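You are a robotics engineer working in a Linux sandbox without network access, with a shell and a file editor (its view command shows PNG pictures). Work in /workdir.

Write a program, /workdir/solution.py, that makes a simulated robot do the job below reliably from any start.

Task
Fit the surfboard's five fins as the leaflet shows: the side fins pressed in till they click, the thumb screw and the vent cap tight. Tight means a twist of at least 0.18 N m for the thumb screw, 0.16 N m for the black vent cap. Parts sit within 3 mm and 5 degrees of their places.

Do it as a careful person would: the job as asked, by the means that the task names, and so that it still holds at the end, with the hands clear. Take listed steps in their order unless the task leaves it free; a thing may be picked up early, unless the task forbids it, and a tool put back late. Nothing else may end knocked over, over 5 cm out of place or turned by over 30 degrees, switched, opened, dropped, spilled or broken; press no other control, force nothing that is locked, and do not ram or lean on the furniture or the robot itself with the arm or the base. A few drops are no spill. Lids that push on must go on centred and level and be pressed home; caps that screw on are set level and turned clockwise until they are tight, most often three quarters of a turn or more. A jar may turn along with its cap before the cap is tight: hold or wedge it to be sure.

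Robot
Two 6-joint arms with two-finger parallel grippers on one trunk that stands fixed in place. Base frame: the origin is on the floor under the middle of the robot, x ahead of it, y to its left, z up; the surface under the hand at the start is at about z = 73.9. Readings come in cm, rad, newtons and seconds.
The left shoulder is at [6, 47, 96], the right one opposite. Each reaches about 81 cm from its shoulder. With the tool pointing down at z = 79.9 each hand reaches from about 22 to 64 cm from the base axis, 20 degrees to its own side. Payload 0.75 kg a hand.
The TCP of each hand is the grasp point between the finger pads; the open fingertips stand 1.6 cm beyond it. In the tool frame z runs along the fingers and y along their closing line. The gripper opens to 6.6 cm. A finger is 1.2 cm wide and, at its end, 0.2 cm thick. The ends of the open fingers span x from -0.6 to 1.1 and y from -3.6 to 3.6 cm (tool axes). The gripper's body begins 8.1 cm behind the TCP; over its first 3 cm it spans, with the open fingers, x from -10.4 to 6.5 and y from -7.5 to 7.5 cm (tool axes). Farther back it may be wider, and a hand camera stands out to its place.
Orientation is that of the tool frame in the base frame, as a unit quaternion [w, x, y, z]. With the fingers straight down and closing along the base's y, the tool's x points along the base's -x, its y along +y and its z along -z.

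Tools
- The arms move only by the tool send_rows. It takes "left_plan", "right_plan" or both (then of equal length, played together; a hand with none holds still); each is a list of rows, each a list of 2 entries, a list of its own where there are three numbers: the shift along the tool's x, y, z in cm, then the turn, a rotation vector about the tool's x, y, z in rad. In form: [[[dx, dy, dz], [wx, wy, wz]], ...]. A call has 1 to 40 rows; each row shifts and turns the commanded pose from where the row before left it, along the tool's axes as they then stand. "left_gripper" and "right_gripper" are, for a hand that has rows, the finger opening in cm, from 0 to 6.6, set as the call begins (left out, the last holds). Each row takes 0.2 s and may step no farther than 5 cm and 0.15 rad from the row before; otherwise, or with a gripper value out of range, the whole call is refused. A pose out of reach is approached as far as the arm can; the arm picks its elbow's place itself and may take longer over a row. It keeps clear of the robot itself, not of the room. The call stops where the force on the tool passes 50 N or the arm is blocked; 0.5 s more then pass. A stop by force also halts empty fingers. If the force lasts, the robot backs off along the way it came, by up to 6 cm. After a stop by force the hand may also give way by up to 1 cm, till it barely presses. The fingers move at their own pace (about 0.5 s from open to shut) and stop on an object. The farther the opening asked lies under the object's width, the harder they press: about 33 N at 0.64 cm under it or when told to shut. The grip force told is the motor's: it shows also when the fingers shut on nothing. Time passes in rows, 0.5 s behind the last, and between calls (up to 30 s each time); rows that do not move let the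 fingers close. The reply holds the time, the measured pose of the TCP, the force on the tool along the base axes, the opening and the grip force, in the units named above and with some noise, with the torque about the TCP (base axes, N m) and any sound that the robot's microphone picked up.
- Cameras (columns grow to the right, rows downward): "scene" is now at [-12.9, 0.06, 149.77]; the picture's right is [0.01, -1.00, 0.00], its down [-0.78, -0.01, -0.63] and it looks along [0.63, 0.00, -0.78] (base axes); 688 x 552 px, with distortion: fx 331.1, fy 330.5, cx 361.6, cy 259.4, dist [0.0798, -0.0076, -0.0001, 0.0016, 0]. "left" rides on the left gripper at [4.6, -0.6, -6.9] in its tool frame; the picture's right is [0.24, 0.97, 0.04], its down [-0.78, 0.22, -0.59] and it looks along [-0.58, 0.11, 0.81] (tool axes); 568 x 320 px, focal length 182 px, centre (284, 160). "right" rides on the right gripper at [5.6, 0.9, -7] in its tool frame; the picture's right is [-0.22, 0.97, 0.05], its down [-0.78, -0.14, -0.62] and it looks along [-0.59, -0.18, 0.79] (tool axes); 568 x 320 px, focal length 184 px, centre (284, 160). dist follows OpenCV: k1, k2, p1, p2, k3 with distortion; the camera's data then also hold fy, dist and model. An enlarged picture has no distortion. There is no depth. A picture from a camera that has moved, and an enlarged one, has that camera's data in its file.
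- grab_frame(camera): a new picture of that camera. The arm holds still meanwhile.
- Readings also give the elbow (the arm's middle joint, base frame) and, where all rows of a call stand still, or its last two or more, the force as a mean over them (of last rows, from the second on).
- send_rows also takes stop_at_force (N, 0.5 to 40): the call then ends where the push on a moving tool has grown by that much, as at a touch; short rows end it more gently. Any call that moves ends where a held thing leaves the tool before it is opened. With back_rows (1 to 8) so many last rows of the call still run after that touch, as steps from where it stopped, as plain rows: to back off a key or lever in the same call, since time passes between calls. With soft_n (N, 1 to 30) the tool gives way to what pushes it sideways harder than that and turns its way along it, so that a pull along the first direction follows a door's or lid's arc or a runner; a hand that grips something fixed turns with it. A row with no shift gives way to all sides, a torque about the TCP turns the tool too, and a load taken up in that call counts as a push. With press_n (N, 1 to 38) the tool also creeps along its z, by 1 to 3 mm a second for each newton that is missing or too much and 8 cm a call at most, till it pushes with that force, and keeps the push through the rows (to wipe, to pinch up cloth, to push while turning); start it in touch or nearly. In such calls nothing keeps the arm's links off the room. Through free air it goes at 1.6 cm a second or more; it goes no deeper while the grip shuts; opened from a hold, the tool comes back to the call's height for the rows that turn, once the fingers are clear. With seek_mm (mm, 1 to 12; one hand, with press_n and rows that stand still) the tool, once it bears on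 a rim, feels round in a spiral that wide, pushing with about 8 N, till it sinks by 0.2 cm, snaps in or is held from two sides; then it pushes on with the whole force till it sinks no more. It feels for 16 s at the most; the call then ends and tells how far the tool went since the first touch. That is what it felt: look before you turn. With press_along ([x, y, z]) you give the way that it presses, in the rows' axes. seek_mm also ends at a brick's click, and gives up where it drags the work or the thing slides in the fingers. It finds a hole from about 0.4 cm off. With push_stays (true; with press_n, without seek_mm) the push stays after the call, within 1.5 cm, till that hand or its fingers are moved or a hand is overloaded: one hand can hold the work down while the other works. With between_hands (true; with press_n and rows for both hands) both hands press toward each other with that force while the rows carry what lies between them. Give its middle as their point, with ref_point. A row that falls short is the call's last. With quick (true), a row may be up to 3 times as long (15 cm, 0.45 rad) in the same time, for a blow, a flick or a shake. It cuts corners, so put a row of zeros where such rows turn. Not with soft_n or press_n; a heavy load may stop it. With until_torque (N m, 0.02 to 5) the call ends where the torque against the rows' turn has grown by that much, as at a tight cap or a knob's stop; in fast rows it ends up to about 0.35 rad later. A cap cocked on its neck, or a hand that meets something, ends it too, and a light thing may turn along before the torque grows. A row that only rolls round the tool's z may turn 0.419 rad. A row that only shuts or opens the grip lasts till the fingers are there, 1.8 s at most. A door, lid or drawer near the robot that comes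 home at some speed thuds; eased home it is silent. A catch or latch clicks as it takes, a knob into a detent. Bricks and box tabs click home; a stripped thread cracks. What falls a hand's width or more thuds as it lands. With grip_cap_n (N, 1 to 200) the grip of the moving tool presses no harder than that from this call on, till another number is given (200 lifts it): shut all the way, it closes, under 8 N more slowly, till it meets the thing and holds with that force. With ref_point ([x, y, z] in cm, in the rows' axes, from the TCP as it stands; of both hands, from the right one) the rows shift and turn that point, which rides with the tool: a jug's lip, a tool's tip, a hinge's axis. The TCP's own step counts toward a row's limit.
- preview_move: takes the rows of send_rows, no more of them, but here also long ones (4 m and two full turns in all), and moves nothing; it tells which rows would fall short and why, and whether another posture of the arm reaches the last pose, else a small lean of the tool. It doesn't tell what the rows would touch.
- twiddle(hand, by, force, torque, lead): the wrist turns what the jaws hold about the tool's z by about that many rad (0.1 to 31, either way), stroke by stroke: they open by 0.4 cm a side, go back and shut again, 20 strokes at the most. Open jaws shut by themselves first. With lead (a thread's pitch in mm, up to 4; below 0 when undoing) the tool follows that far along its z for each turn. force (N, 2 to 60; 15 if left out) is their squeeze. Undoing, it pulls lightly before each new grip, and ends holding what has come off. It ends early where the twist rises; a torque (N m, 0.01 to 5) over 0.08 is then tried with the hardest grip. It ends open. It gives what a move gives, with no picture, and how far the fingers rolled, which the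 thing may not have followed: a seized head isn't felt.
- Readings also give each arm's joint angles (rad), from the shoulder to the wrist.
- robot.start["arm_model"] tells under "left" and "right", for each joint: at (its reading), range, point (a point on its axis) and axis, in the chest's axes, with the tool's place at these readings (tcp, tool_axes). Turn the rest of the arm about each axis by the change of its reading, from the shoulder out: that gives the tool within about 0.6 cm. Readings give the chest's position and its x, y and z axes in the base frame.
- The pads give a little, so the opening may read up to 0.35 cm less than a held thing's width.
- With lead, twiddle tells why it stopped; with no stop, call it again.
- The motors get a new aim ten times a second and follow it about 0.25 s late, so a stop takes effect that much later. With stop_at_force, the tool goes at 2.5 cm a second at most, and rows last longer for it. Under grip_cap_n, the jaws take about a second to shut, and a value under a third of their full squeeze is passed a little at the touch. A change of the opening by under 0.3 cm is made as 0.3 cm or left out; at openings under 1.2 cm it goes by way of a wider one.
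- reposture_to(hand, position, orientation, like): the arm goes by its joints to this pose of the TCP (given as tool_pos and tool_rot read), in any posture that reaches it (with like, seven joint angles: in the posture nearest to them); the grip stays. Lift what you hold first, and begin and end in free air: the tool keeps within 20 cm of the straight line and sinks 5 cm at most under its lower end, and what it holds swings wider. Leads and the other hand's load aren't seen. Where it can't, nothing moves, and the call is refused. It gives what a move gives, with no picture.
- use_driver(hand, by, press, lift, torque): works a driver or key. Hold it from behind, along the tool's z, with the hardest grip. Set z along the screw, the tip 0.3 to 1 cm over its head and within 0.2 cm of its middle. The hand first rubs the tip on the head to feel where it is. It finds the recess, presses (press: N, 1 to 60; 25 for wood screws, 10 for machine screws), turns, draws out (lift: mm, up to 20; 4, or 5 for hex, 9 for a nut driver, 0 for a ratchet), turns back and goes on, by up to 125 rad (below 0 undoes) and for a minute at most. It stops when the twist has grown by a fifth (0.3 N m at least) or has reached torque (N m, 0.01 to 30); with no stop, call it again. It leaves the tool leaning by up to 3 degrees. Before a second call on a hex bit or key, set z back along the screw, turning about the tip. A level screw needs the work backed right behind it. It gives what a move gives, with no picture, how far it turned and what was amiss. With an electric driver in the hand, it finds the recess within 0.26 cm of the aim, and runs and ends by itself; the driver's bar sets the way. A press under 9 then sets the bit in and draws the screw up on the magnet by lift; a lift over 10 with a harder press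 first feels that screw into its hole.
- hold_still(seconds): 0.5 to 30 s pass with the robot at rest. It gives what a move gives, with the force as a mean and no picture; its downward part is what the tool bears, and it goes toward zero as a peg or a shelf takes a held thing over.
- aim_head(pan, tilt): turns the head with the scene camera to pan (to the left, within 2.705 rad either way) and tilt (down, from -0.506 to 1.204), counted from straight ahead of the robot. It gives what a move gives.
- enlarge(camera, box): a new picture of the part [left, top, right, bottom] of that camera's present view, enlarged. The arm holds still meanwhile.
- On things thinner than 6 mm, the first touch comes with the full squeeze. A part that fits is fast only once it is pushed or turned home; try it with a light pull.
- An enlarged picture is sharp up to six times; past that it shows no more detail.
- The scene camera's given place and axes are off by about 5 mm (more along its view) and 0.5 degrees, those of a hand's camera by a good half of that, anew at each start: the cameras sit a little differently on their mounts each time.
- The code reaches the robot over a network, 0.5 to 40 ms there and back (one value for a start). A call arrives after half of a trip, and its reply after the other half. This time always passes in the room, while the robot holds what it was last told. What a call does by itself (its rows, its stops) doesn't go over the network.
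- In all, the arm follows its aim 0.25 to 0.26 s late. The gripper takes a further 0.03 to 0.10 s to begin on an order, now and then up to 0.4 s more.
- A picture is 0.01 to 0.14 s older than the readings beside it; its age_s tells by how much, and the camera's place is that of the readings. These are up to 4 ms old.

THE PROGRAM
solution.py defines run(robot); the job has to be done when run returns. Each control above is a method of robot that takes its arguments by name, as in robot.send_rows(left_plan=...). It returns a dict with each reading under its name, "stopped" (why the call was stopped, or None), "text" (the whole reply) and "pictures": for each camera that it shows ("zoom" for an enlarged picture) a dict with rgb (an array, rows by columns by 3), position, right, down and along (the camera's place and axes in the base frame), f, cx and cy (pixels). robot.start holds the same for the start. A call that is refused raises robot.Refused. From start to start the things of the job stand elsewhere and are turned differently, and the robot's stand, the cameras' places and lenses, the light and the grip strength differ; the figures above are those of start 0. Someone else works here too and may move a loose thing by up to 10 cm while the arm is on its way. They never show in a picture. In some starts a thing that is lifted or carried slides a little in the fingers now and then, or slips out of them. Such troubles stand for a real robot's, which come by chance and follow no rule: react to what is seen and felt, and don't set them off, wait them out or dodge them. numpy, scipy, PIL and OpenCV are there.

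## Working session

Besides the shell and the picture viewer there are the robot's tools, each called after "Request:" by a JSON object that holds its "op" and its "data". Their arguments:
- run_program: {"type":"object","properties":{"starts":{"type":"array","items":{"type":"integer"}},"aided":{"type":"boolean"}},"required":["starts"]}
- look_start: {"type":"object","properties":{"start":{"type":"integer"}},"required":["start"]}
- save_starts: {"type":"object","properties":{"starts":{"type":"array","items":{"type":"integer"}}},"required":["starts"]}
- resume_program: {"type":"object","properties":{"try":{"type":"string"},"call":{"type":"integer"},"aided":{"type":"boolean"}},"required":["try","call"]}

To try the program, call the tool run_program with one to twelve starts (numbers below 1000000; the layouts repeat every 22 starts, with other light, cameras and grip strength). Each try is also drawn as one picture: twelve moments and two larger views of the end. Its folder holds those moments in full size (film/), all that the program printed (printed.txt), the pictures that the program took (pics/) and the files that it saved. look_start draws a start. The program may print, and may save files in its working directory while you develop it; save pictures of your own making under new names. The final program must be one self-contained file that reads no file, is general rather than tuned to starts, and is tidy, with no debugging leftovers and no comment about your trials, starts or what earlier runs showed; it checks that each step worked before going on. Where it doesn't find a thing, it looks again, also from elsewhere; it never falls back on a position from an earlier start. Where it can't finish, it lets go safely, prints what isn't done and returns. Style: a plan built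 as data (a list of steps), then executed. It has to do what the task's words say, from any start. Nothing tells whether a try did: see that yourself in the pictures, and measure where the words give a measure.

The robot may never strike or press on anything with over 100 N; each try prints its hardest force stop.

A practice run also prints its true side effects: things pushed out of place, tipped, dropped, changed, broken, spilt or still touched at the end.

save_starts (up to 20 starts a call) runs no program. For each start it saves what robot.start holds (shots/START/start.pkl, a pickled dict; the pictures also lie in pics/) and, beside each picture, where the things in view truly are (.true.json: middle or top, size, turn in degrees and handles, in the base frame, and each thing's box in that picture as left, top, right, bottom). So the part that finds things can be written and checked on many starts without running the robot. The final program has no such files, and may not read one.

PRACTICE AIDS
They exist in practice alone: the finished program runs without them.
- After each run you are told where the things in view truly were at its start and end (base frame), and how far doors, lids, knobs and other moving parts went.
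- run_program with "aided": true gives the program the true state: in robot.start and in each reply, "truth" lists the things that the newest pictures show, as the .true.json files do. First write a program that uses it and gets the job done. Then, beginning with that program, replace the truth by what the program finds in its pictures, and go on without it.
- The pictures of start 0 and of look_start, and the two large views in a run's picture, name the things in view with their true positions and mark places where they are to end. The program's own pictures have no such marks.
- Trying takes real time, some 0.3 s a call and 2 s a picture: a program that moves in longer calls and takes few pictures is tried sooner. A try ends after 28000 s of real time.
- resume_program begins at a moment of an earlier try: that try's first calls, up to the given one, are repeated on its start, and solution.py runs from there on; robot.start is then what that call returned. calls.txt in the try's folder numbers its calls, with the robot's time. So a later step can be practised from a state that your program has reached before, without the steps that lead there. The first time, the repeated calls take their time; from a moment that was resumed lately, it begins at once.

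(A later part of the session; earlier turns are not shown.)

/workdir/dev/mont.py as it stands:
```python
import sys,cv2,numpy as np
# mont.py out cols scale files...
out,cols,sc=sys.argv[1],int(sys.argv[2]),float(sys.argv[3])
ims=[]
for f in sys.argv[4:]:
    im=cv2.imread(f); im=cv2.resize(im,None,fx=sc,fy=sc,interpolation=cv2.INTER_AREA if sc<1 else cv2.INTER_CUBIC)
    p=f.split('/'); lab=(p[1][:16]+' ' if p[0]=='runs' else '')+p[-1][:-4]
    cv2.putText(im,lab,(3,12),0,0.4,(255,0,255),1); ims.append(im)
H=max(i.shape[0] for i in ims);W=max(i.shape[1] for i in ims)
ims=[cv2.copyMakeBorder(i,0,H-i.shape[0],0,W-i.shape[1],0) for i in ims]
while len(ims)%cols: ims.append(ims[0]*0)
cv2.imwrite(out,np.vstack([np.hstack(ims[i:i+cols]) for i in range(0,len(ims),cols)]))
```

View /workdir/pics/a.png

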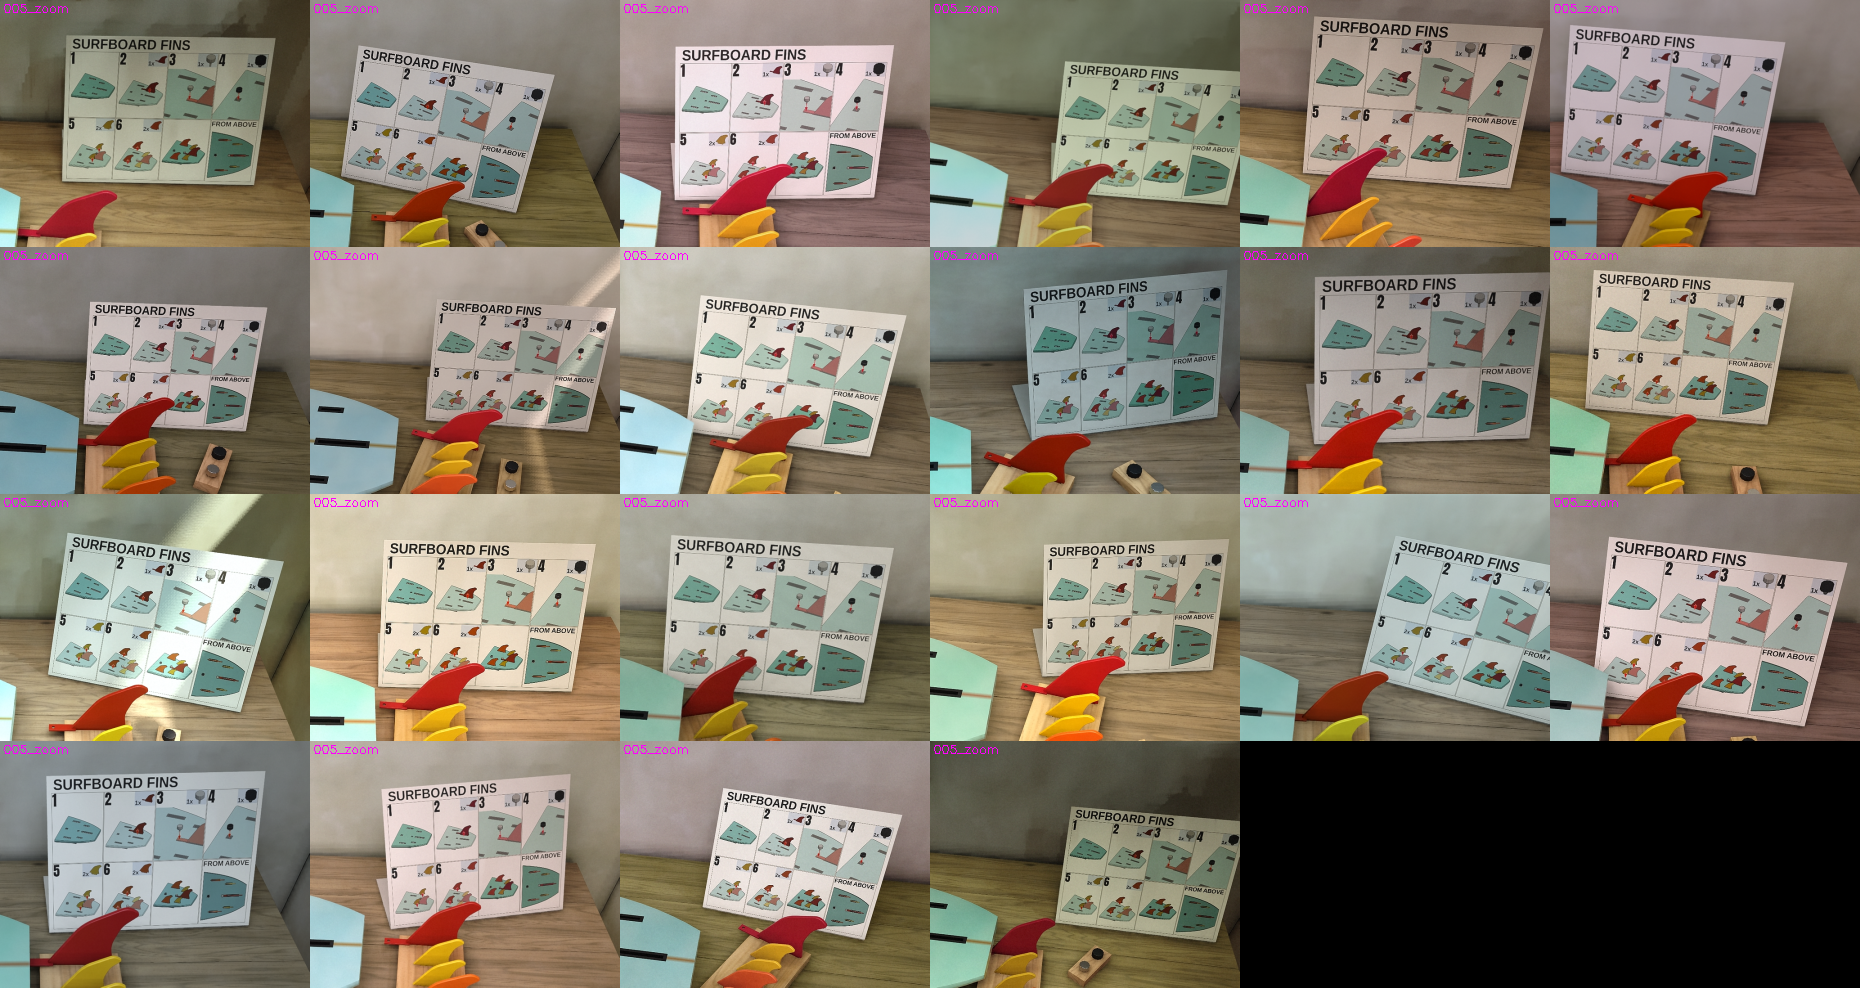

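View /workdir/pics/b.png

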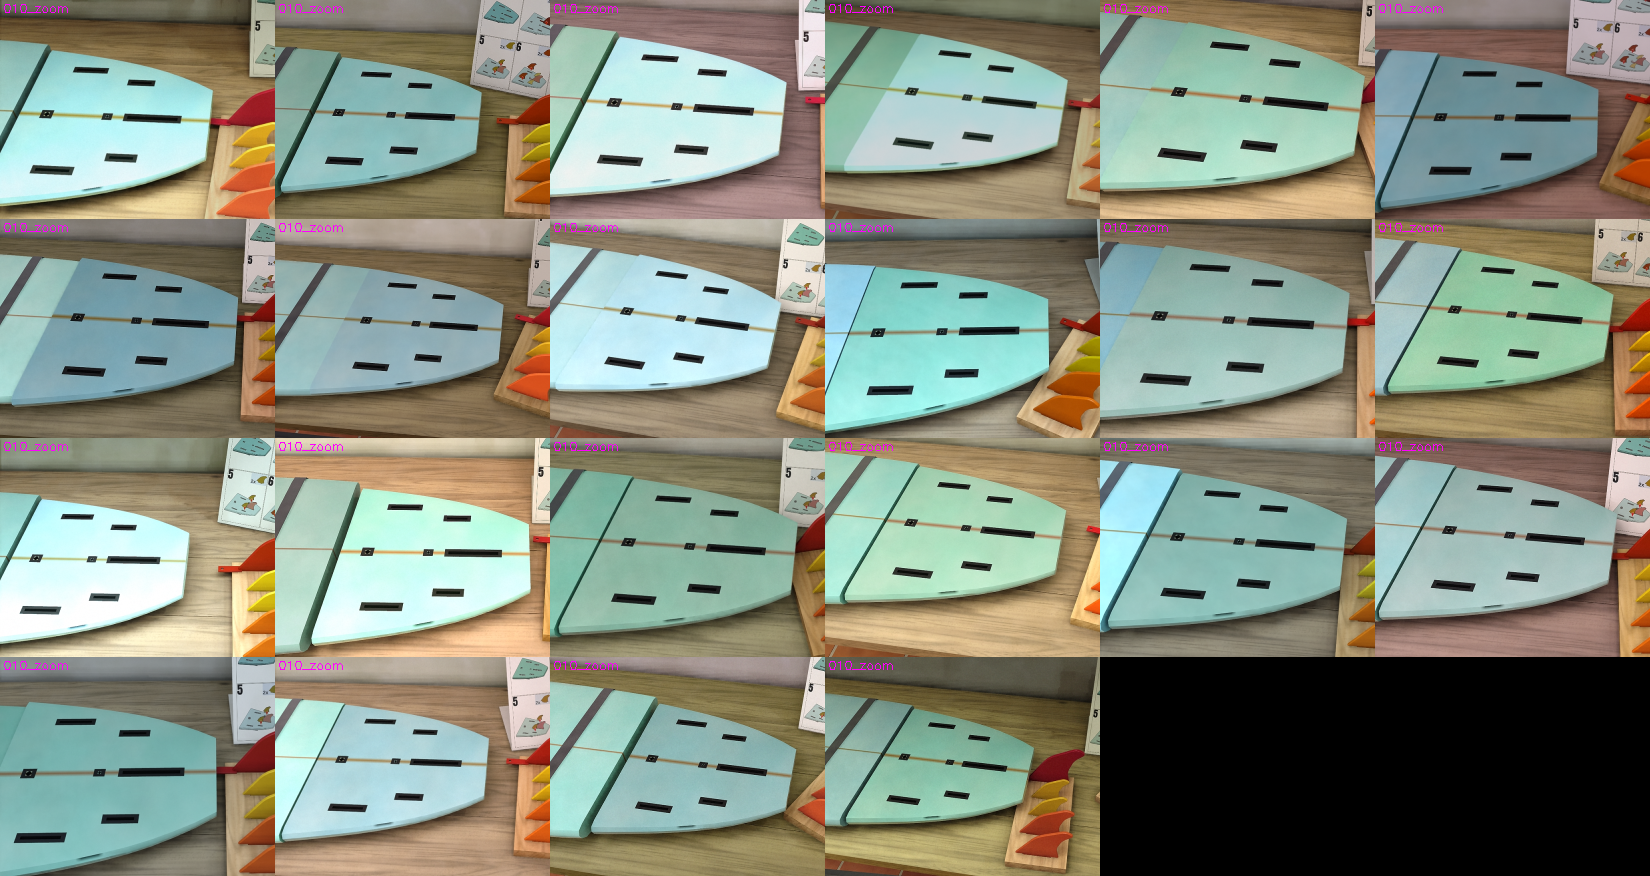

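```bash
cd /workdir; cat > dev/base.py <<'E'
import numpy as np, cv2, pickle, json, glob
from scipy.spatial.transform import Rotation as Rot
from scipy.optimize import least_squares
np.set_printoptions(precision=2,suppress=True,linewidth=200)
def axes(c): return np.array([c['right'],c['down'],c['along']])
def proj(c,P):
    q=(np.asarray(P,float)-c['position'])@axes(c).T
    return q[...,:2]/q[...,2:]*c['f']+[c['cx'],c['cy']]
def rays(c,uv):
    uv=np.asarray(uv,float); n=(uv-[c['cx'],c['cy']])/c['f']
    return np.concatenate([n,np.ones(n.shape[:-1]+(1,))],-1)@axes(c)
def hit(c,uv,p0,n=(0,0,1)):
    d=rays(c,uv); n=np.array(n,float); t=((np.array(p0)-c['position'])@n)/(d@n)
    return c['position']+d*t[...,None]
def survey(s):
    L=pickle.load(open(f'/workdir/survey/{s}/log.pkl','rb'))
    T={}
    for t in L[0]['truth']: T.setdefault(t['name'],[]).append(t)
    pics=[list(r['pictures'].values())[0] for r in L[3:]]
    return T,pics,L
E
cat > dev/board1.py <<'E'
from base import *
rows=[]
for s in range(22):
    T,pics,L=survey(s); c=pics[6]; sc=T['fin holder'][0]['size'][1]/30; tz=T['fin holder'][0]['foot_top_z'][0]
    g=c['rgb'][...,1].astype(np.float32)
    bg=cv2.morphologyEx(cv2.GaussianBlur(g,(0,0),1.5),cv2.MORPH_CLOSE,np.ones((41,41)))
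    up=4
    m=(cv2.resize(g/bg,None,fx=up,fy=up,interpolation=cv2.INTER_CUBIC)<0.6).astype(np.uint8)
    cs,_=cv2.findContours(m,cv2.RETR_EXTERNAL,cv2.CHAIN_APPROX_NONE)
    B=[]; z=tz+7.0*sc
    for k in cs:
        if cv2.contourArea(k)<200*up*up: continue
        P=hit(c,(k[:,0]+.5)/up-.5,[0,0,z])[:,:2].astype(np.float32)
        (x,y),(w,h),a=cv2.minAreaRect(P)
        if cv2.contourArea(P)/(w*h)>0.85 and 1.5<min(w,h)<3.5 and max(w,h)<15 and y>5 and x<70: B.append([x,y,max(w,h),min(w,h)])
    B=np.array(B); B=B[np.argsort(B[:,0])]
    if len(B)!=7: print(s,len(B)); continue
    B[2:5]=B[2:5][np.argsort(B[2:5,1])]
    ax=B[2,:2]-B[4,:2]; ax/=np.linalg.norm(ax); ay=np.array([-ax[1],ax[0]])
    loc=np.c_[(B[:,:2]-B[2,:2])@ax,(B[:,:2]-B[2,:2])@ay,B[:,2:]]/sc
    d=np.linalg.norm(B[:,:2]-[6,47],axis=1)
    red=np.array(T['red centre fin'][0]['centre'][:2]); h=T['fin holder'][0]; ya=np.radians(h['yaw']); n=np.array([-np.sin(ya),np.cos(ya)])
    sl=np.array(h['centre'][:2])+np.outer([-12,-6,0,6,12],n)*sc
    print(s,'%.3f'%sc,'centre',B[2,:2].round(1),'yaw %.1f'%np.degrees(np.arctan2(ax[1],ax[0])),'span %.2f %.2f'%(loc[6,1]-loc[0,1],loc[4,0]),'dL',d[[2,3,5,6]].round(0),'fins L',np.linalg.norm(sl-[6,47],axis=1).round(0),'R',np.linalg.norm(sl-[6,-47],axis=1).round(0), c['position'].round(0), pics[0]['f'])
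    rows.append(loc)
print(np.mean(rows,0)); print(np.std(rows,0))
E
cd dev; python board1.py
```

```text
0 0.937 centre [49.7 23. ] yaw -87.5 span 30.34 -23.86 dL [50. 46. 57. 58.] fins L [50. 53. 57. 61. 65.] R [56. 59. 62. 66. 69.] [-13.   1. 150.] 331.1
1 0.940 centre [50.4 22.3] yaw -87.6 span 30.97 -24.28 dL [51. 47. 59. 59.] fins L [59. 62. 65. 68. 72.] R [48. 52. 55. 59. 64.] [-13.   1. 150.] 283.0
2 0.947 centre [52.1 19.3] yaw -89.5 span 31.05 -24.28 dL [54. 49. 62. 62.] fins L [64. 67. 70. 73. 77.] R [49. 53. 58. 62. 67.] [-13.   1. 150.] 340.1
3 6
4 3
5 0.963 centre [50.4 19.6] yaw -84.9 span 30.41 -23.85 dL [52. 47. 59. 58.] fins L [59. 63. 68. 73. 78.] R [56. 58. 61. 64. 68.] [-13.   1. 150.] 308.3
6 1.057 centre [52.9 16.2] yaw -88.8 span 30.64 -24.00 dL [56. 51. 64. 64.] fins L [62. 65. 68. 72. 77.] R [50. 54. 59. 63. 69.] [-13.   1. 150.] 285.3
7 1.000 centre [52.8 15.4] yaw -89.7 span 30.89 -24.20 dL [56. 51. 64. 64.] fins L [60. 65. 69. 74. 79.] R [52. 54. 57. 61. 64.] [-13.   1. 150.] 256.2
8 6
9 5
10 1.037 centre [53.8 18.2] yaw -89.0 span 30.58 -23.98 dL [56. 51. 64. 64.] fins L [61. 64. 68. 71. 75.] R [50. 54. 59. 64. 69.] [-13.   1. 150.] 350.1
11 4
12 0.950 centre [48.3 27.2] yaw -85.8 span 30.63 -24.04 dL [47. 43. 55. 56.] fins L [56. 59. 61. 64. 67.] R [49. 52. 56. 60. 64.] [-13.   1. 150.] 296.0
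13 0.930 centre [51.9 14.1] yaw -85.3 span 30.59 -23.99 dL [56. 51. 63. 61.] fins L [65. 68. 71. 75. 79.] R [51. 54. 59. 63. 67.] [-13.   1. 150.] 332.7
14 6
15 6
16 0.960 centre [52.7 16.6] yaw -90.3 span 30.94 -24.27 dL [56. 51. 63. 63.] fins L [57. 60. 63. 67. 71.] R [50. 54. 58. 62. 66.] [-13.   1. 150.] 329.8
17 0.977 centre [53.9 17.7] yaw -91.0 span 30.89 -24.17 dL [56. 52. 64. 64.] fins L [58. 60. 63. 66. 69.] R [49. 53. 57. 61. 66.] [-13.   1. 150.] 324.9
18 5
19 0.980 centre [52.3 20.7] yaw -87.1 span 30.25 -23.89 dL [53. 49. 61. 61.] fins L [62. 65. 68. 72. 76.] R [50. 54. 58. 62. 67.] [-13.   1. 150.] 280.0
20 0.923 centre [52.9 14.1] yaw -94.1 span 30.71 -24.00 dL [57. 53. 65. 65.] fins L [63. 69. 74. 79. 84.] R [56. 58. 59. 61. 64.] [-13.   1. 150.] 297.8
21 5
[[-17.92 -15.35   8.7    2.13]
 [ -4.6  -11.46   6.64   2.12]
 [  0.     0.    13.09   2.36]
 [-10.24   0.     2.36   2.05]
 [-24.06  -0.     2.88   2.57]
 [ -4.61  11.45   6.64   2.13]
 [-17.92  15.34   8.69   2.13]]
[[0.09 0.12 0.07 0.03]
 [0.06 0.08 0.05 0.03]
 [0.   0.   0.08 0.04]
 [0.06 0.01 0.03 0.04]
 [0.15 0.   0.03 0.05]
 [0.08 0.09 0.06 0.05]
 [0.19 0.13 0.09 0.05]]
```

```bash
cd /workdir; cat > dev/x_lib.py <<'E'
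import numpy as np, pickle, time, cv2
from scipy.spatial.transform import Rotation as Rot
np.set_printoptions(precision=2,suppress=True,linewidth=200)
def rv(v): return Rot.from_rotvec(v).as_matrix()
DOWN=np.diag([-1.,1,-1])
def ori(yaw,lean=0,side=0): return rv([0,0,np.radians(yaw)])@DOWN@rv([0,np.radians(lean),0])@rv([np.radians(side),0,0])
def pose(r,h):
    q=r[h+'_tool_rot']; return np.array(r[h+'_tool_pos'],float),Rot.from_quat([q[1],q[2],q[3],q[0]]).as_matrix()
def rows(p,R,p1,R1,n):
    w=Rot.from_matrix(R.T@R1).as_rotvec()/n; d=(np.array(p1)-p)/n; out=[]
    for i in range(n):
        out.append([list(map(float,R.T@d)),list(map(float,w))]); R=R@rv(w)
    return out
def projd(c,P):
    d=np.array(P,float)-c['position']; x=d@c['right']/(d@c['along']); y=d@c['down']/(d@c['along'])
    k=c.get('dist',[0]*5); r2=x*x+y*y; g=1+k[0]*r2+k[1]*r2*r2
    return c['cx']+c['f']*x*g,c['cy']+c.get('fy',c['f'])*y*g
class X:
    def __init__(s,robot):
        s.rb=robot; s.r=robot.start; s.log=[('start',s.r)]; s.cmd={h:pose(s.r,h) for h in ('left','right')}; s.sc=None; s.f=open('out.txt','w')
    def p(s,*a): print(*a,file=s.f,flush=True)
    def rep(s,h,tag):
        p,R=pose(s.r,h); c,C=s.cmd[h]; r=s.r
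        extra=[l for l in r['text'].split('\n') if not l.startswith(('left_','right_','chest','head','clock','left joints','right joints'))]
        s.p(tag,h[0],'t',r['clock'],'cmd',c,'err',p-c,np.degrees(Rot.from_matrix(R@C.T).as_rotvec()),'F',r[h+'_contact_force'],'T',r[h+'_ft_torque'],'w',r[h+'_width'],r[h+'_finger_force'],r['stopped'] or '',extra or '')
    def go(s,h,p=None,R=None,n=None,grip=None,tag='',still=0,d=None,**kw):
        p0,R0=s.cmd[h]; p=p0 if p is None else np.array(p,float); R=R0 if R is None else R
        if d is not None: p=p+d
        n=n or int(max(np.linalg.norm(p-p0)/2.5,Rot.from_matrix(R0.T@R).magnitude()/.12)+1)
        a={h+'_plan':rows(p0,R0,p,R,n)+[[[0,0,0],[0,0,0]]]*still}
        if grip is not None: a[h+'_gripper']=grip
        s.r=s.rb.send_rows(**a,**kw); s.cmd[h]=(p,R); s.log.append(('go',s.r,h,p,R,tag)); s.rep(h,tag); return s.r
    def pic(s,cam,tag=''):
        r=s.rb.grab_frame(camera=cam); c=r['pictures'][cam]; s.log.append(('pic',r,cam,s.r,tag))
        if cam=='scene': s.sc=c
        s.truth=r.get('truth')
        return c
    def box(s,cam,box,tag=''):
        r=s.rb.enlarge(camera=cam,box=[int(b) for b in box]); s.log.append(('pic',r,cam,s.r,tag)); s.truth=r.get('truth'); return r['pictures']['zoom']
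    def zoom(s,P,w=57,tag=''):
        u,v=projd(s.sc,P); return s.box('scene',[u-w,v-w*.8,u+w,v+w*.8],tag)
    def park(s):
        pl,Rl=s.cmd['left'];pr,Rr=s.cmd['right']
        s.r=s.rb.send_rows(left_plan=rows(pl,Rl,[28,58,108],DOWN,20),right_plan=rows(pr,Rr,[28,-42,108],DOWN,20))
        s.cmd={'left':(np.array([28.,58,108]),DOWN),'right':(np.array([28.,-42,108]),DOWN)}
        s.r=s.rb.aim_head(pan=0.1,tilt=0.85); s.pic('scene')
    def save(s): pickle.dump(s.log,open('log.pkl','wb'))
E
cat dev/x_lib.py - > solution.py <<'E'
def run(robot):
    x=X(robot); x.park(); x.zoom([52,27,80],100,'board')
    for a in (45,60):
        for b in (20,38): x.zoom([a,b,80],57,'board')
    L='left'
    x.go(L,[45,32,100],ori(-90))
    x.pic(L)
    for i in range(3): x.go(L,tag='zero',n=2)
    x.pic(L)
    for ax in range(3):
        for sg in (1,1,1,1,-1,-1,-1,-1):
            x.go(L,d=np.eye(3)[ax]*.15*sg,tag='step'); x.pic(L,'step')
    for p,yaw,lean in [([50,25,92],-90,0),([50,25,92],-90,-30),([58,30,92],-90,-30),([63,38,90],-90,-30),([64,38,90],-90,-15),([58,42,92],-90,0),([50,45,90],-90,0),([40,40,92],-90,0),([38,30,92],-90,-30),
                       ([40,30,100],-45,0),([45,32,100],0,0),([50,32,92],0,0),([50,32,92],45,0),([50,30,95],90,0),([50,32,92],45,0),([50,32,92],0,0),([50,32,92],-45,0),([50,32,92],-90,0),([50,32,92],-130,0),([50,32,92],-90,0),([45,20,100],-90,20),([45,40,105],-90,0)]:
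        x.go(L,p,ori(yaw,lean),tag='pose'); x.pic(L,'pose'); x.p('   q',x.r['left_joint angles'])
    x.go(L,[60,40,90],ori(-90,-20))
    p0,R0=x.cmd[L]
    x.p(robot.preview_move(left_plan=rows(p0,R0,p0+[10,0,0],R0,20))['text'])
    for i in range(5):
        x.go(L,[64+i,40,90],tag='reach'); x.pic(L,'pose'); x.p('   q',x.r['left_joint angles'])
    x.zoom([64,40,92],57)
    x.go(L,[45,33,88],ori(-90),grip=0,tag='back'); x.pic(L,'shut'); x.zoom([45,33,92],57)
    x.go(L,[45,33,88],ori(0),tag='back'); x.pic(L,'shut'); x.zoom([45,33,92],57)
    x.go(L,grip=2.5,n=3); x.pic(L,'half'); x.zoom([45,33,92],57)
    x.go(L,grip=0,n=3)
    x.go(L,[45,33,80],n=16,stop_at_force=8,tag='touch'); x.pic(L,'touch'); x.zoom([45,33,84],57)
    x.go(L,n=2,tag='zero')
    x.go(L,d=[0,0,5],tag='up')
    x.save()
E
```

```text
(no output)
```

Request:
{"op": "run_program", "data": {"starts": [0,6,13], "aided": true}}

```text
start 0: the program ran to its end; ended at 87 s after 134 calls; force stops 0; side effects: none; picture: runs/007_start0/film.png
truly, at the start (base frame, cm): red centre fin middle [54.3, 4.2, 81.8], turned -90.0 degrees; orange fin middle [31.4, 2.2, 80.9], turned -90.0 degrees; orange fin middle [37.0, 2.2, 80.9], turned -90.0 degrees; yellow fin middle [42.6, 2.5, 79.6], turned -90.0 degrees; yellow fin middle [48.2, 2.5, 79.6], turned -90.0 degrees; thumb screw middle [29.5, -14.4, 76.4], turned -139.0 degrees; black vent cap middle [34.9, -12.8, 76.4], turned 54.0 degrees; screw holder middle [32.2, -13.6, 75.0], turned -73.0 degrees; fin holder middle [42.6, 3.4, 75.1], turned -90.0 degrees
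truly, at the end (base frame, cm): red centre fin middle [54.3, 4.2, 81.8], turned -90.0 degrees; orange fin middle [31.4, 2.2, 80.9], turned -90.0 degrees; orange fin middle [37.0, 2.2, 80.9], turned -90.0 degrees; yellow fin middle [42.6, 2.5, 79.6], turned -90.0 degrees; yellow fin middle [48.2, 2.5, 79.6], turned -90.0 degrees; thumb screw middle [29.5, -14.4, 76.4], turned -139.0 degrees; black vent cap middle [34.9, -12.8, 76.4], turned 54.0 degrees; fin holder middle [42.6, 3.4, 75.1], turned -90.0 degrees; screw holder middle [32.2, -13.6, 75.0], turned -73.0 degrees

start 6: the program ran to its end; ended at 89 s after 134 calls; force stops 0; side effects: none; picture: runs/007_start6/film.png
truly, at the start (base frame, cm): red centre fin middle [61.5, -5.2, 83.9], turned -88.0 degrees; orange fin middle [35.7, -8.4, 82.8], turned -88.0 degrees; orange fin middle [42.1, -8.2, 82.8], turned -88.0 degrees; yellow fin middle [48.4, -7.6, 81.4], turned -88.0 degrees; yellow fin middle [54.7, -7.4, 81.4], turned -88.0 degrees; thumb screw middle [54.7, -26.0, 77.7], turned -73.0 degrees; black vent cap middle [60.6, -28.3, 77.7], turned -154.0 degrees; fin holder middle [48.4, -6.6, 76.4], turned -88.0 degrees; screw holder middle [57.6, -27.1, 76.2], turned -111.0 degrees
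truly, at the end (base frame, cm): red centre fin middle [61.5, -5.2, 83.9], turned -88.0 degrees; orange fin middle [35.7, -8.4, 82.8], turned -88.0 degrees; orange fin middle [42.1, -8.2, 82.8], turned -88.0 degrees; yellow fin middle [48.4, -7.6, 81.4], turned -88.0 degrees; yellow fin middle [54.7, -7.4, 81.4], turned -88.0 degrees; thumb screw middle [54.7, -26.0, 77.7], turned -73.0 degrees; black vent cap middle [60.6, -28.3, 77.7], turned -154.0 degrees; fin holder middle [48.4, -6.6, 76.4], turned -88.0 degrees

start 13: the program ran to its end; ended at 89 s after 134 calls; force stops 0; side effects: none; picture: runs/007_start13/film.png
truly, at the start (base frame, cm): red centre fin middle [62.0, -7.9, 81.2], turned -90.0 degrees; orange fin middle [39.2, -10.1, 80.2], turned -90.0 degrees; orange fin middle [44.8, -10.1, 80.2], turned -90.0 degrees; yellow fin middle [50.4, -9.7, 79.0], turned -90.0 degrees; yellow fin middle [56.0, -9.7, 79.0], turned -90.0 degrees; thumb screw middle [46.3, -24.4, 75.7], turned -52.0 degrees; black vent cap middle [51.6, -22.7, 75.7], turned -126.0 degrees; screw holder middle [48.9, -23.5, 74.4], turned -73.0 degrees; fin holder middle [50.4, -8.8, 74.5], turned -90.0 degrees
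truly, at the end (base frame, cm): red centre fin middle [62.0, -7.9, 81.2], turned -90.0 degrees; orange fin middle [39.2, -10.1, 80.2], turned -90.0 degrees; orange fin middle [44.8, -10.1, 80.2], turned -90.0 degrees; yellow fin middle [50.4, -9.7, 79.0], turned -90.0 degrees; yellow fin middle [56.0, -9.7, 79.0], turned -90.0 degrees; thumb screw middle [46.3, -24.4, 75.7], turned -52.0 degrees; black vent cap middle [51.6, -22.7, 75.7], turned -126.0 degrees; screw holder middle [48.9, -23.5, 74.4], turned -73.0 degrees; fin holder middle [50.4, -8.8, 74.5], turned -90.0 degrees
```

```bash
cd /workdir; cut -c1-230 runs/007_start0/out.txt | sed 's/  */ /g; s/ w 6.5.*//' | grep -v '^ q' | sed -n '1,30p;36,37p;50,80p'; grep -A1 reach runs/007_start0/out.txt | grep ' q'
```

```text
 l t 9.1 cmd [ 45. 32. 100.] err [-0.21 0.26 -0.09] [-0.49 0.32 0.49] F [-3.7, 1.3, -1.4] T [-0.04, -0.15, 0.02]
zero l t 10.1 cmd [ 45. 32. 100.] err [-0.18 0.24 -0.09] [-0.65 0.32 0.49] F [-3.9, 1.9, -0.9] T [-0.03, -0.08, 0.02]
zero l t 11.0 cmd [ 45. 32. 100.] err [-0.18 0.24 -0.09] [-0.65 0.32 0.49] F [-4.4, 1.2, -1.3] T [-0.03, -0.05, 0.02]
zero l t 11.9 cmd [ 45. 32. 100.] err [-0.18 0.24 -0.09] [-0.65 0.32 0.49] F [-3.4, 1.9, -1.1] T [-0.04, -0.1, 0.07]
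step l t 12.7 cmd [ 45.15 32. 100. ] err [-0.15 0.19 -0.07] [-0.65 0.32 0.49] F [-4.3, 2.1, -1.2] T [-0.05, -0.13, 0.01]
step l t 13.4 cmd [ 45.3 32. 100. ] err [-0.21 0.13 -0.01] [-0.57 0.41 0.49] F [-3.9, 1.9, -2.0] T [-0.09, -0.13, 0.0]
step l t 14.2 cmd [ 45.45 32. 100. ] err [-0.21 0.06 0. ] [-0.49 0.32 0.4 ] F [-4.0, 1.3, -1.6] T [-0.11, -0.12, -0.03]
step l t 14.9 cmd [ 45.6 32. 100. ] err [-0.21 0.03 0.02] [-0.65 0.32 0.4 ] F [-4.8, 1.6, -1.9] T [-0.12, -0.15, 0.06]
step l t 15.7 cmd [ 45.45 32. 100. ] err [-0.06 0.03 0.03] [-0.65 0.32 0.4 ] F [-2.1, 1.1, -1.7] T [-0.01, -0.08, 0.0]
step l t 16.4 cmd [ 45.3 32. 100. ] err [0.09 0.03 0.03] [-0.65 0.32 0.4 ] F [1.5, -0.6, -0.8] T [0.01, -0.03, -0.01]
step l t 17.2 cmd [ 45.15 32. 100. ] err [ 0.17 0.05 -0.09] [-0.49 0.49 0.32] F [4.2, -2.4, 1.3] T [0.03, 0.08, 0.03]
step l t 17.9 cmd [ 45. 32. 100.] err [ 0.14 0.07 -0.32] [-0.32 0.97 0.32] F [4.0, -1.6, 0.4] T [0.06, 0.13, -0.02]
step l t 18.7 cmd [ 45. 32.15 100. ] err [ 0.1 -0.04 -0.41] [-0.32 0.97 0.32] F [4.6, -1.9, 1.1] T [0.06, 0.14, 0.02]
step l t 19.4 cmd [ 45. 32.3 100. ] err [ 0.02 -0.16 -0.49] [-0.16 1.13 0.16] F [4.8, -1.5, 0.5] T [0.04, 0.15, 0.01]
step l t 20.2 cmd [ 45. 32.45 100. ] err [ 0.03 -0.19 -0.56] [-0.24 1.22 0.16] F [4.8, -2.4, 0.8] T [0.04, 0.09, 0.04]
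step l t 20.9 cmd [ 45. 32.6 100. ] err [ 0.11 -0.11 -0.55] [-0.24 1.22 0.32] F [4.9, -1.5, 0.5] T [0.02, 0.06, 0.03]
step l t 21.6 cmd [ 45. 32.45 100. ] err [ 0.12 0.04 -0.59] [-0.24 1.22 0.32] F [5.3, -2.1, 1.0] T [0.05, 0.16, 0.01]
step l t 22.4 cmd [ 45. 32.3 100. ] err [ 0.08 0.09 -0.59] [-0.24 1.22 0.32] F [3.6, -1.3, -0.6] T [0.01, 0.01, 0.03]
step l t 23.1 cmd [ 45. 32.15 100. ] err [ 0.07 0.11 -0.59] [-0.24 1.22 0.32] F [3.3, -0.9, -0.8] T [-0.02, 0.07, 0.01]
step l t 23.9 cmd [ 45. 32. 100.] err [ 0.02 0.16 -0.58] [-0.24 1.22 0.32] F [2.1, -0.9, -0.6] T [-0.03, 0.0, -0.01]
step l t 24.6 cmd [ 45. 32. 100.15] err [ 0.01 0.16 -0.73] [-0.24 1.22 0.32] F [0.7, -0.5, -1.5] T [-0.04, -0.07, 0.0]
step l t 25.4 cmd [ 45. 32. 100.3] err [-0.05 0.09 -0.79] [-0.16 1.3 0.32] F [-1.5, 0.0, -2.8] T [-0.06, -0.15, -0.03]
step l t 26.1 cmd [ 45. 32. 100.45] err [-0.09 0.11 -0.93] [-0.08 1.38 0.32] F [0.6, 0.6, -2.3] T [-0.08, -0.08, -0.02]
step l t 26.9 cmd [ 45. 32. 100.6] err [-0.09 0.08 -0.98] [-0.08 1.38 0.32] F [-0.6, -0.1, -3.5] T [-0.04, -0.12, -0.01]
step l t 27.6 cmd [ 45. 32. 100.45] err [-0.08 0.08 -0.82] [-0.08 1.38 0.32] F [1.4, -0.3, -1.2] T [-0.01, 0.0, -0.01]
step l t 28.4 cmd [ 45. 32. 100.3] err [-0.08 0.08 -0.68] [-0.08 1.38 0.32] F [2.2, -0.2, -0.6] T [0.07, 0.08, -0.01]
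step l t 29.1 cmd [ 45. 32. 100.15] err [ 0. 0.07 -0.53] [-0.24 1.22 0.32] F [4.2, -1.1, 1.7] T [0.04, 0.14, -0.03]
step l t 29.9 cmd [ 45. 32. 100.] err [ 0.05 0.05 -0.38] [-0.32 0.97 0.32] F [2.8, -0.6, 0.4] T [0.04, 0.1, 0.02]
pose l t 31.4 cmd [50. 25. 92.] err [-0.37 0.1 0.01] [-0.16 0.81 0.16] F [-4.4, 2.1, 0.1] T [0.04, 0.11, -0.01]
pose l t 33.0 cmd [50. 25. 92.] err [-0.06 -0.05 -0.94] [ 0.34 1.32 -0.1 ] F [6.8, -1.1, -0.2] T [0.06, 0.08, -0.09]
pose l t 40.9 cmd [40. 40. 92.] err [ 0.04 -0.08 -0.38] [-0.65 1.13 0.16] F [4.8, -0.5, 0.3] T [0.01, 0.14, 0.0]
pose l t 42.4 cmd [38. 30. 92.] err [ 0.17 0.05 -0.08] [ 0. 0.16 -0.04] F [2.8, -0.1, 0.3] T [0.02, 0.08, -0.11]
pose l t 67.5 cmd [ 45. 40. 105.] err [ 0.39 0.08 -0.74] [-0.08 0.89 0.32] F [5.2, -0.4, 1.4] T [-0.02, -0.16, 0.0]
 l t 69.8 cmd [60. 40. 90.] err [-0.3 -0.2 -0.32] [-0.36 0.64 -0.11] F [-5.9, -0.3, -0.9] T [0.04, -0.14, 0.06]
left hand would fall short: row 11, 12, 13, 14, 15, 16, 17, 18, 19, 20 (row 11: the arm is stretched; short by 0.4 cm and 0.0 rad; no clear posture reaches the last pose from here; it does with the tool turned by [0.0, -0.489, 0.1
reach l t 70.7 cmd [64. 40. 90.] err [-0.3 -0.27 -0.5 ] [-0.7 0.94 -0.25] F [-9.8, -0.3, -1.2] T [-0.03, -0.05, 0.01]
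reach l t 71.6 cmd [65. 40. 90.] err [-0.05 0.03 -0.34] [-0.44 0.59 0.06] F [-6.5, -0.2, -0.1] T [0.08, -0.09, 0.03]
reach l t 72.3 cmd [66. 40. 90.] err [-0.83 0.1 -0.29] [-0.44 0.46 0.25] F [-3.8, -0.2, 0.4] T [0.06, -0.11, 0.04]
reach l t 73.1 cmd [67. 40. 90.] err [-1.83 0.1 -0.28] [-0.52 0.38 0.26] F [-3.2, 0.5, 0.5] T [0.02, -0.15, 0.03]
reach l t 73.8 cmd [68. 40. 90.] err [-2.83 0.1 -0.28] [-0.52 0.38 0.26] F [-3.8, 0.3, 0.2] T [0.07, -0.1, 0.05]
back l t 76.5 cmd [45. 33. 88.] err [-2.88 -0.16 -0.63] [-0.24 1.05 -0.16] F [5.3, -1.4, -1.3] T [0.03, 0.16, 0.01] w 0.0 25.7 
back l t 79.8 cmd [45. 33. 88.] err [-2.96 0.02 -0.72] [-0.11 0.8 -0.34] F [3.7, -0.1, -1.1] T [0.07, 0.08, -0.04] w 0.0 26.1 
 l t 81.2 cmd [45. 33. 88.] err [-2.96 0.03 -0.72] [-0.11 0.92 -0.34] F [3.5, -1.0, -1.0] T [0.06, 0.06, -0.05] w 2.5 0.0 
 l t 82.6 cmd [45. 33. 88.] err [-2.96 0.01 -0.72] [-0.23 0.92 -0.23] F [2.7, -1.8, -0.9] T [0.05, 0.05, -0.04] w 0.0 26.0 
touch l t 85.3 cmd [45. 33. 80.] err [-2.63 -0.12 3.83] [-0.8 -0.34 0.11] F [1.1, -0.7, 5.0] T [-0.01, -0.08, 0.0] w 0.0 25.3 stopped in row 11 (left hand): the force on the tool changed by as much as was asked; the commanded p
zero l t 86.3 cmd [45. 33. 80.] err [-2.68 -0.07 3.84] [-0.57 -0.34 0.11] F [0.9, -0.2, -0.3] T [-0.09, -0.12, 0.04] w 0.0 25.8 
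up l t 87.4 cmd [45. 33. 85.] err [-3.1 0.06 2.99] [0. 1.38 0.23] F [0.5, -0.6, -3.0] T [-0.09, -0.12, 0.03] w 0.0 25.9 
   q [0.003, 0.963, 0.0, 0.607, 0.36, 1.585, -1.566]
   q [0.0, 1.093, 0.0, 0.347, 0.361, 1.702, -1.52]
   q [-0.002, 1.131, 0.0, 0.272, 0.361, 1.735, -1.508]
   q [-0.002, 1.131, 0.0, 0.272, 0.363, 1.735, -1.508]
   q [-0.002, 1.131, 0.0, 0.272, 0.363, 1.735, -1.508]
```

```bash
cd /workdir; grep -h -E '^(touch|reach)' runs/007_start*/out.txt | sed 's/  */ /g' | grep -E 'touch|66\.' | cut -c1-520; ls runs/007_start0/pics/*.png | tail -14 | xargs -n1 basename | tr '\n' ' '; P=runs/007_start0/pics; F=($(ls $P/*.png)); n=${#F[@]}; python dev/mont.py pics/a.png 3 0.9 ${F[35]} ${F[38]} ${F[46]} ${F[n-8]} ${F[n-4]} ${F[n-2]};  python dev/mont.py pics/b.png 3 0.75 ${F[n-7]} ${F[n-3]} ${F[n-1]}
```

```text
reach l t 72.3 cmd [66. 40. 90.] err [-0.83 0.1 -0.29] [-0.44 0.46 0.25] F [-3.8, -0.2, 0.4] T [0.06, -0.11, 0.04] w 6.59 0.1 ['left hand out of reach, approached as far as the arm can: row 1 (row 1: joint 2 at its end (1 is at the shoulder); short by 0.9 cm and 0.0 rad)']
touch l t 85.3 cmd [45. 33. 80.] err [-2.63 -0.12 3.83] [-0.8 -0.34 0.11] F [1.1, -0.7, 5.0] T [-0.01, -0.08, 0.0] w 0.0 25.3 stopped in row 11 (left hand): the force on the tool changed by as much as was asked; the commanded pose now lies on the row's line, as far along as the tool got ["stopped in row 11 (left hand): the force on the tool changed by as much as was asked; the commanded pose now lies on the row's line, as far along as the tool got"]
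reach l t 73.6 cmd [66. 40. 90.] err [-0.86 -0.32 -0.14] [-0.6 0.18 -0.36] F [-3.1, -1.0, 0.6] T [-0.01, -0.14, 0.03] w 6.61 0.1 ['left hand out of reach, approached as far as the arm can: row 1 (row 1: the arm is stretched; short by 1.0 cm and 0.0 rad)']
touch l t 87.2 cmd [45. 33. 80.] err [-2.64 -0.23 3.31] [-0.8 -0.34 -0.11] F [1.7, 0.0, 4.0] T [0.01, -0.07, -0.03] w 0.0 25.6 stopped in row 12 (left hand): the force on the tool changed by as much as was asked; the commanded pose now lies on the row's line, as far along as the tool got ["stopped in row 12 (left hand): the force on the tool changed by as much as was asked; the commanded pose now lies on the row's line, as far along as the tool got"]
reach l t 74.2 cmd [66. 40. 90.] err [-0.87 -0.19 -0.25] [-0.78 0.41 0.01] F [-3.9, 0.2, 0.9] T [0.0, -0.1, 0.07] w 6.61 0.1 ['left hand out of reach, approached as far as the arm can: row 1 (row 1: the arm is stretched; short by 0.9 cm and 0.0 rad)']
touch l t 86.6 cmd [45. 33. 80.] err [-2.85 -0.15 6.11] [-0.8 0.23 0. ] F [-1.9, 0.6, -0.9] T [-0.06, -0.13, -0.02] w 0.0 26.3 stopped in row 7 (left hand): the force on the tool changed by as much as was asked; the commanded pose now lies on the row's line, as far along as the tool got ["stopped in row 7 (left hand): the force on the tool changed by as much as was asked; the commanded pose now lies on the row's line, as far along as the tool got"]
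122_left.png 124_left.png 126_left.png 129_left.png 131_left.png 132_zoom.png 134_left.png 135_zoom.png 138_left.png 139_zoom.png 141_left.png 142_zoom.png 146_left.png 147_zoom.png 
```

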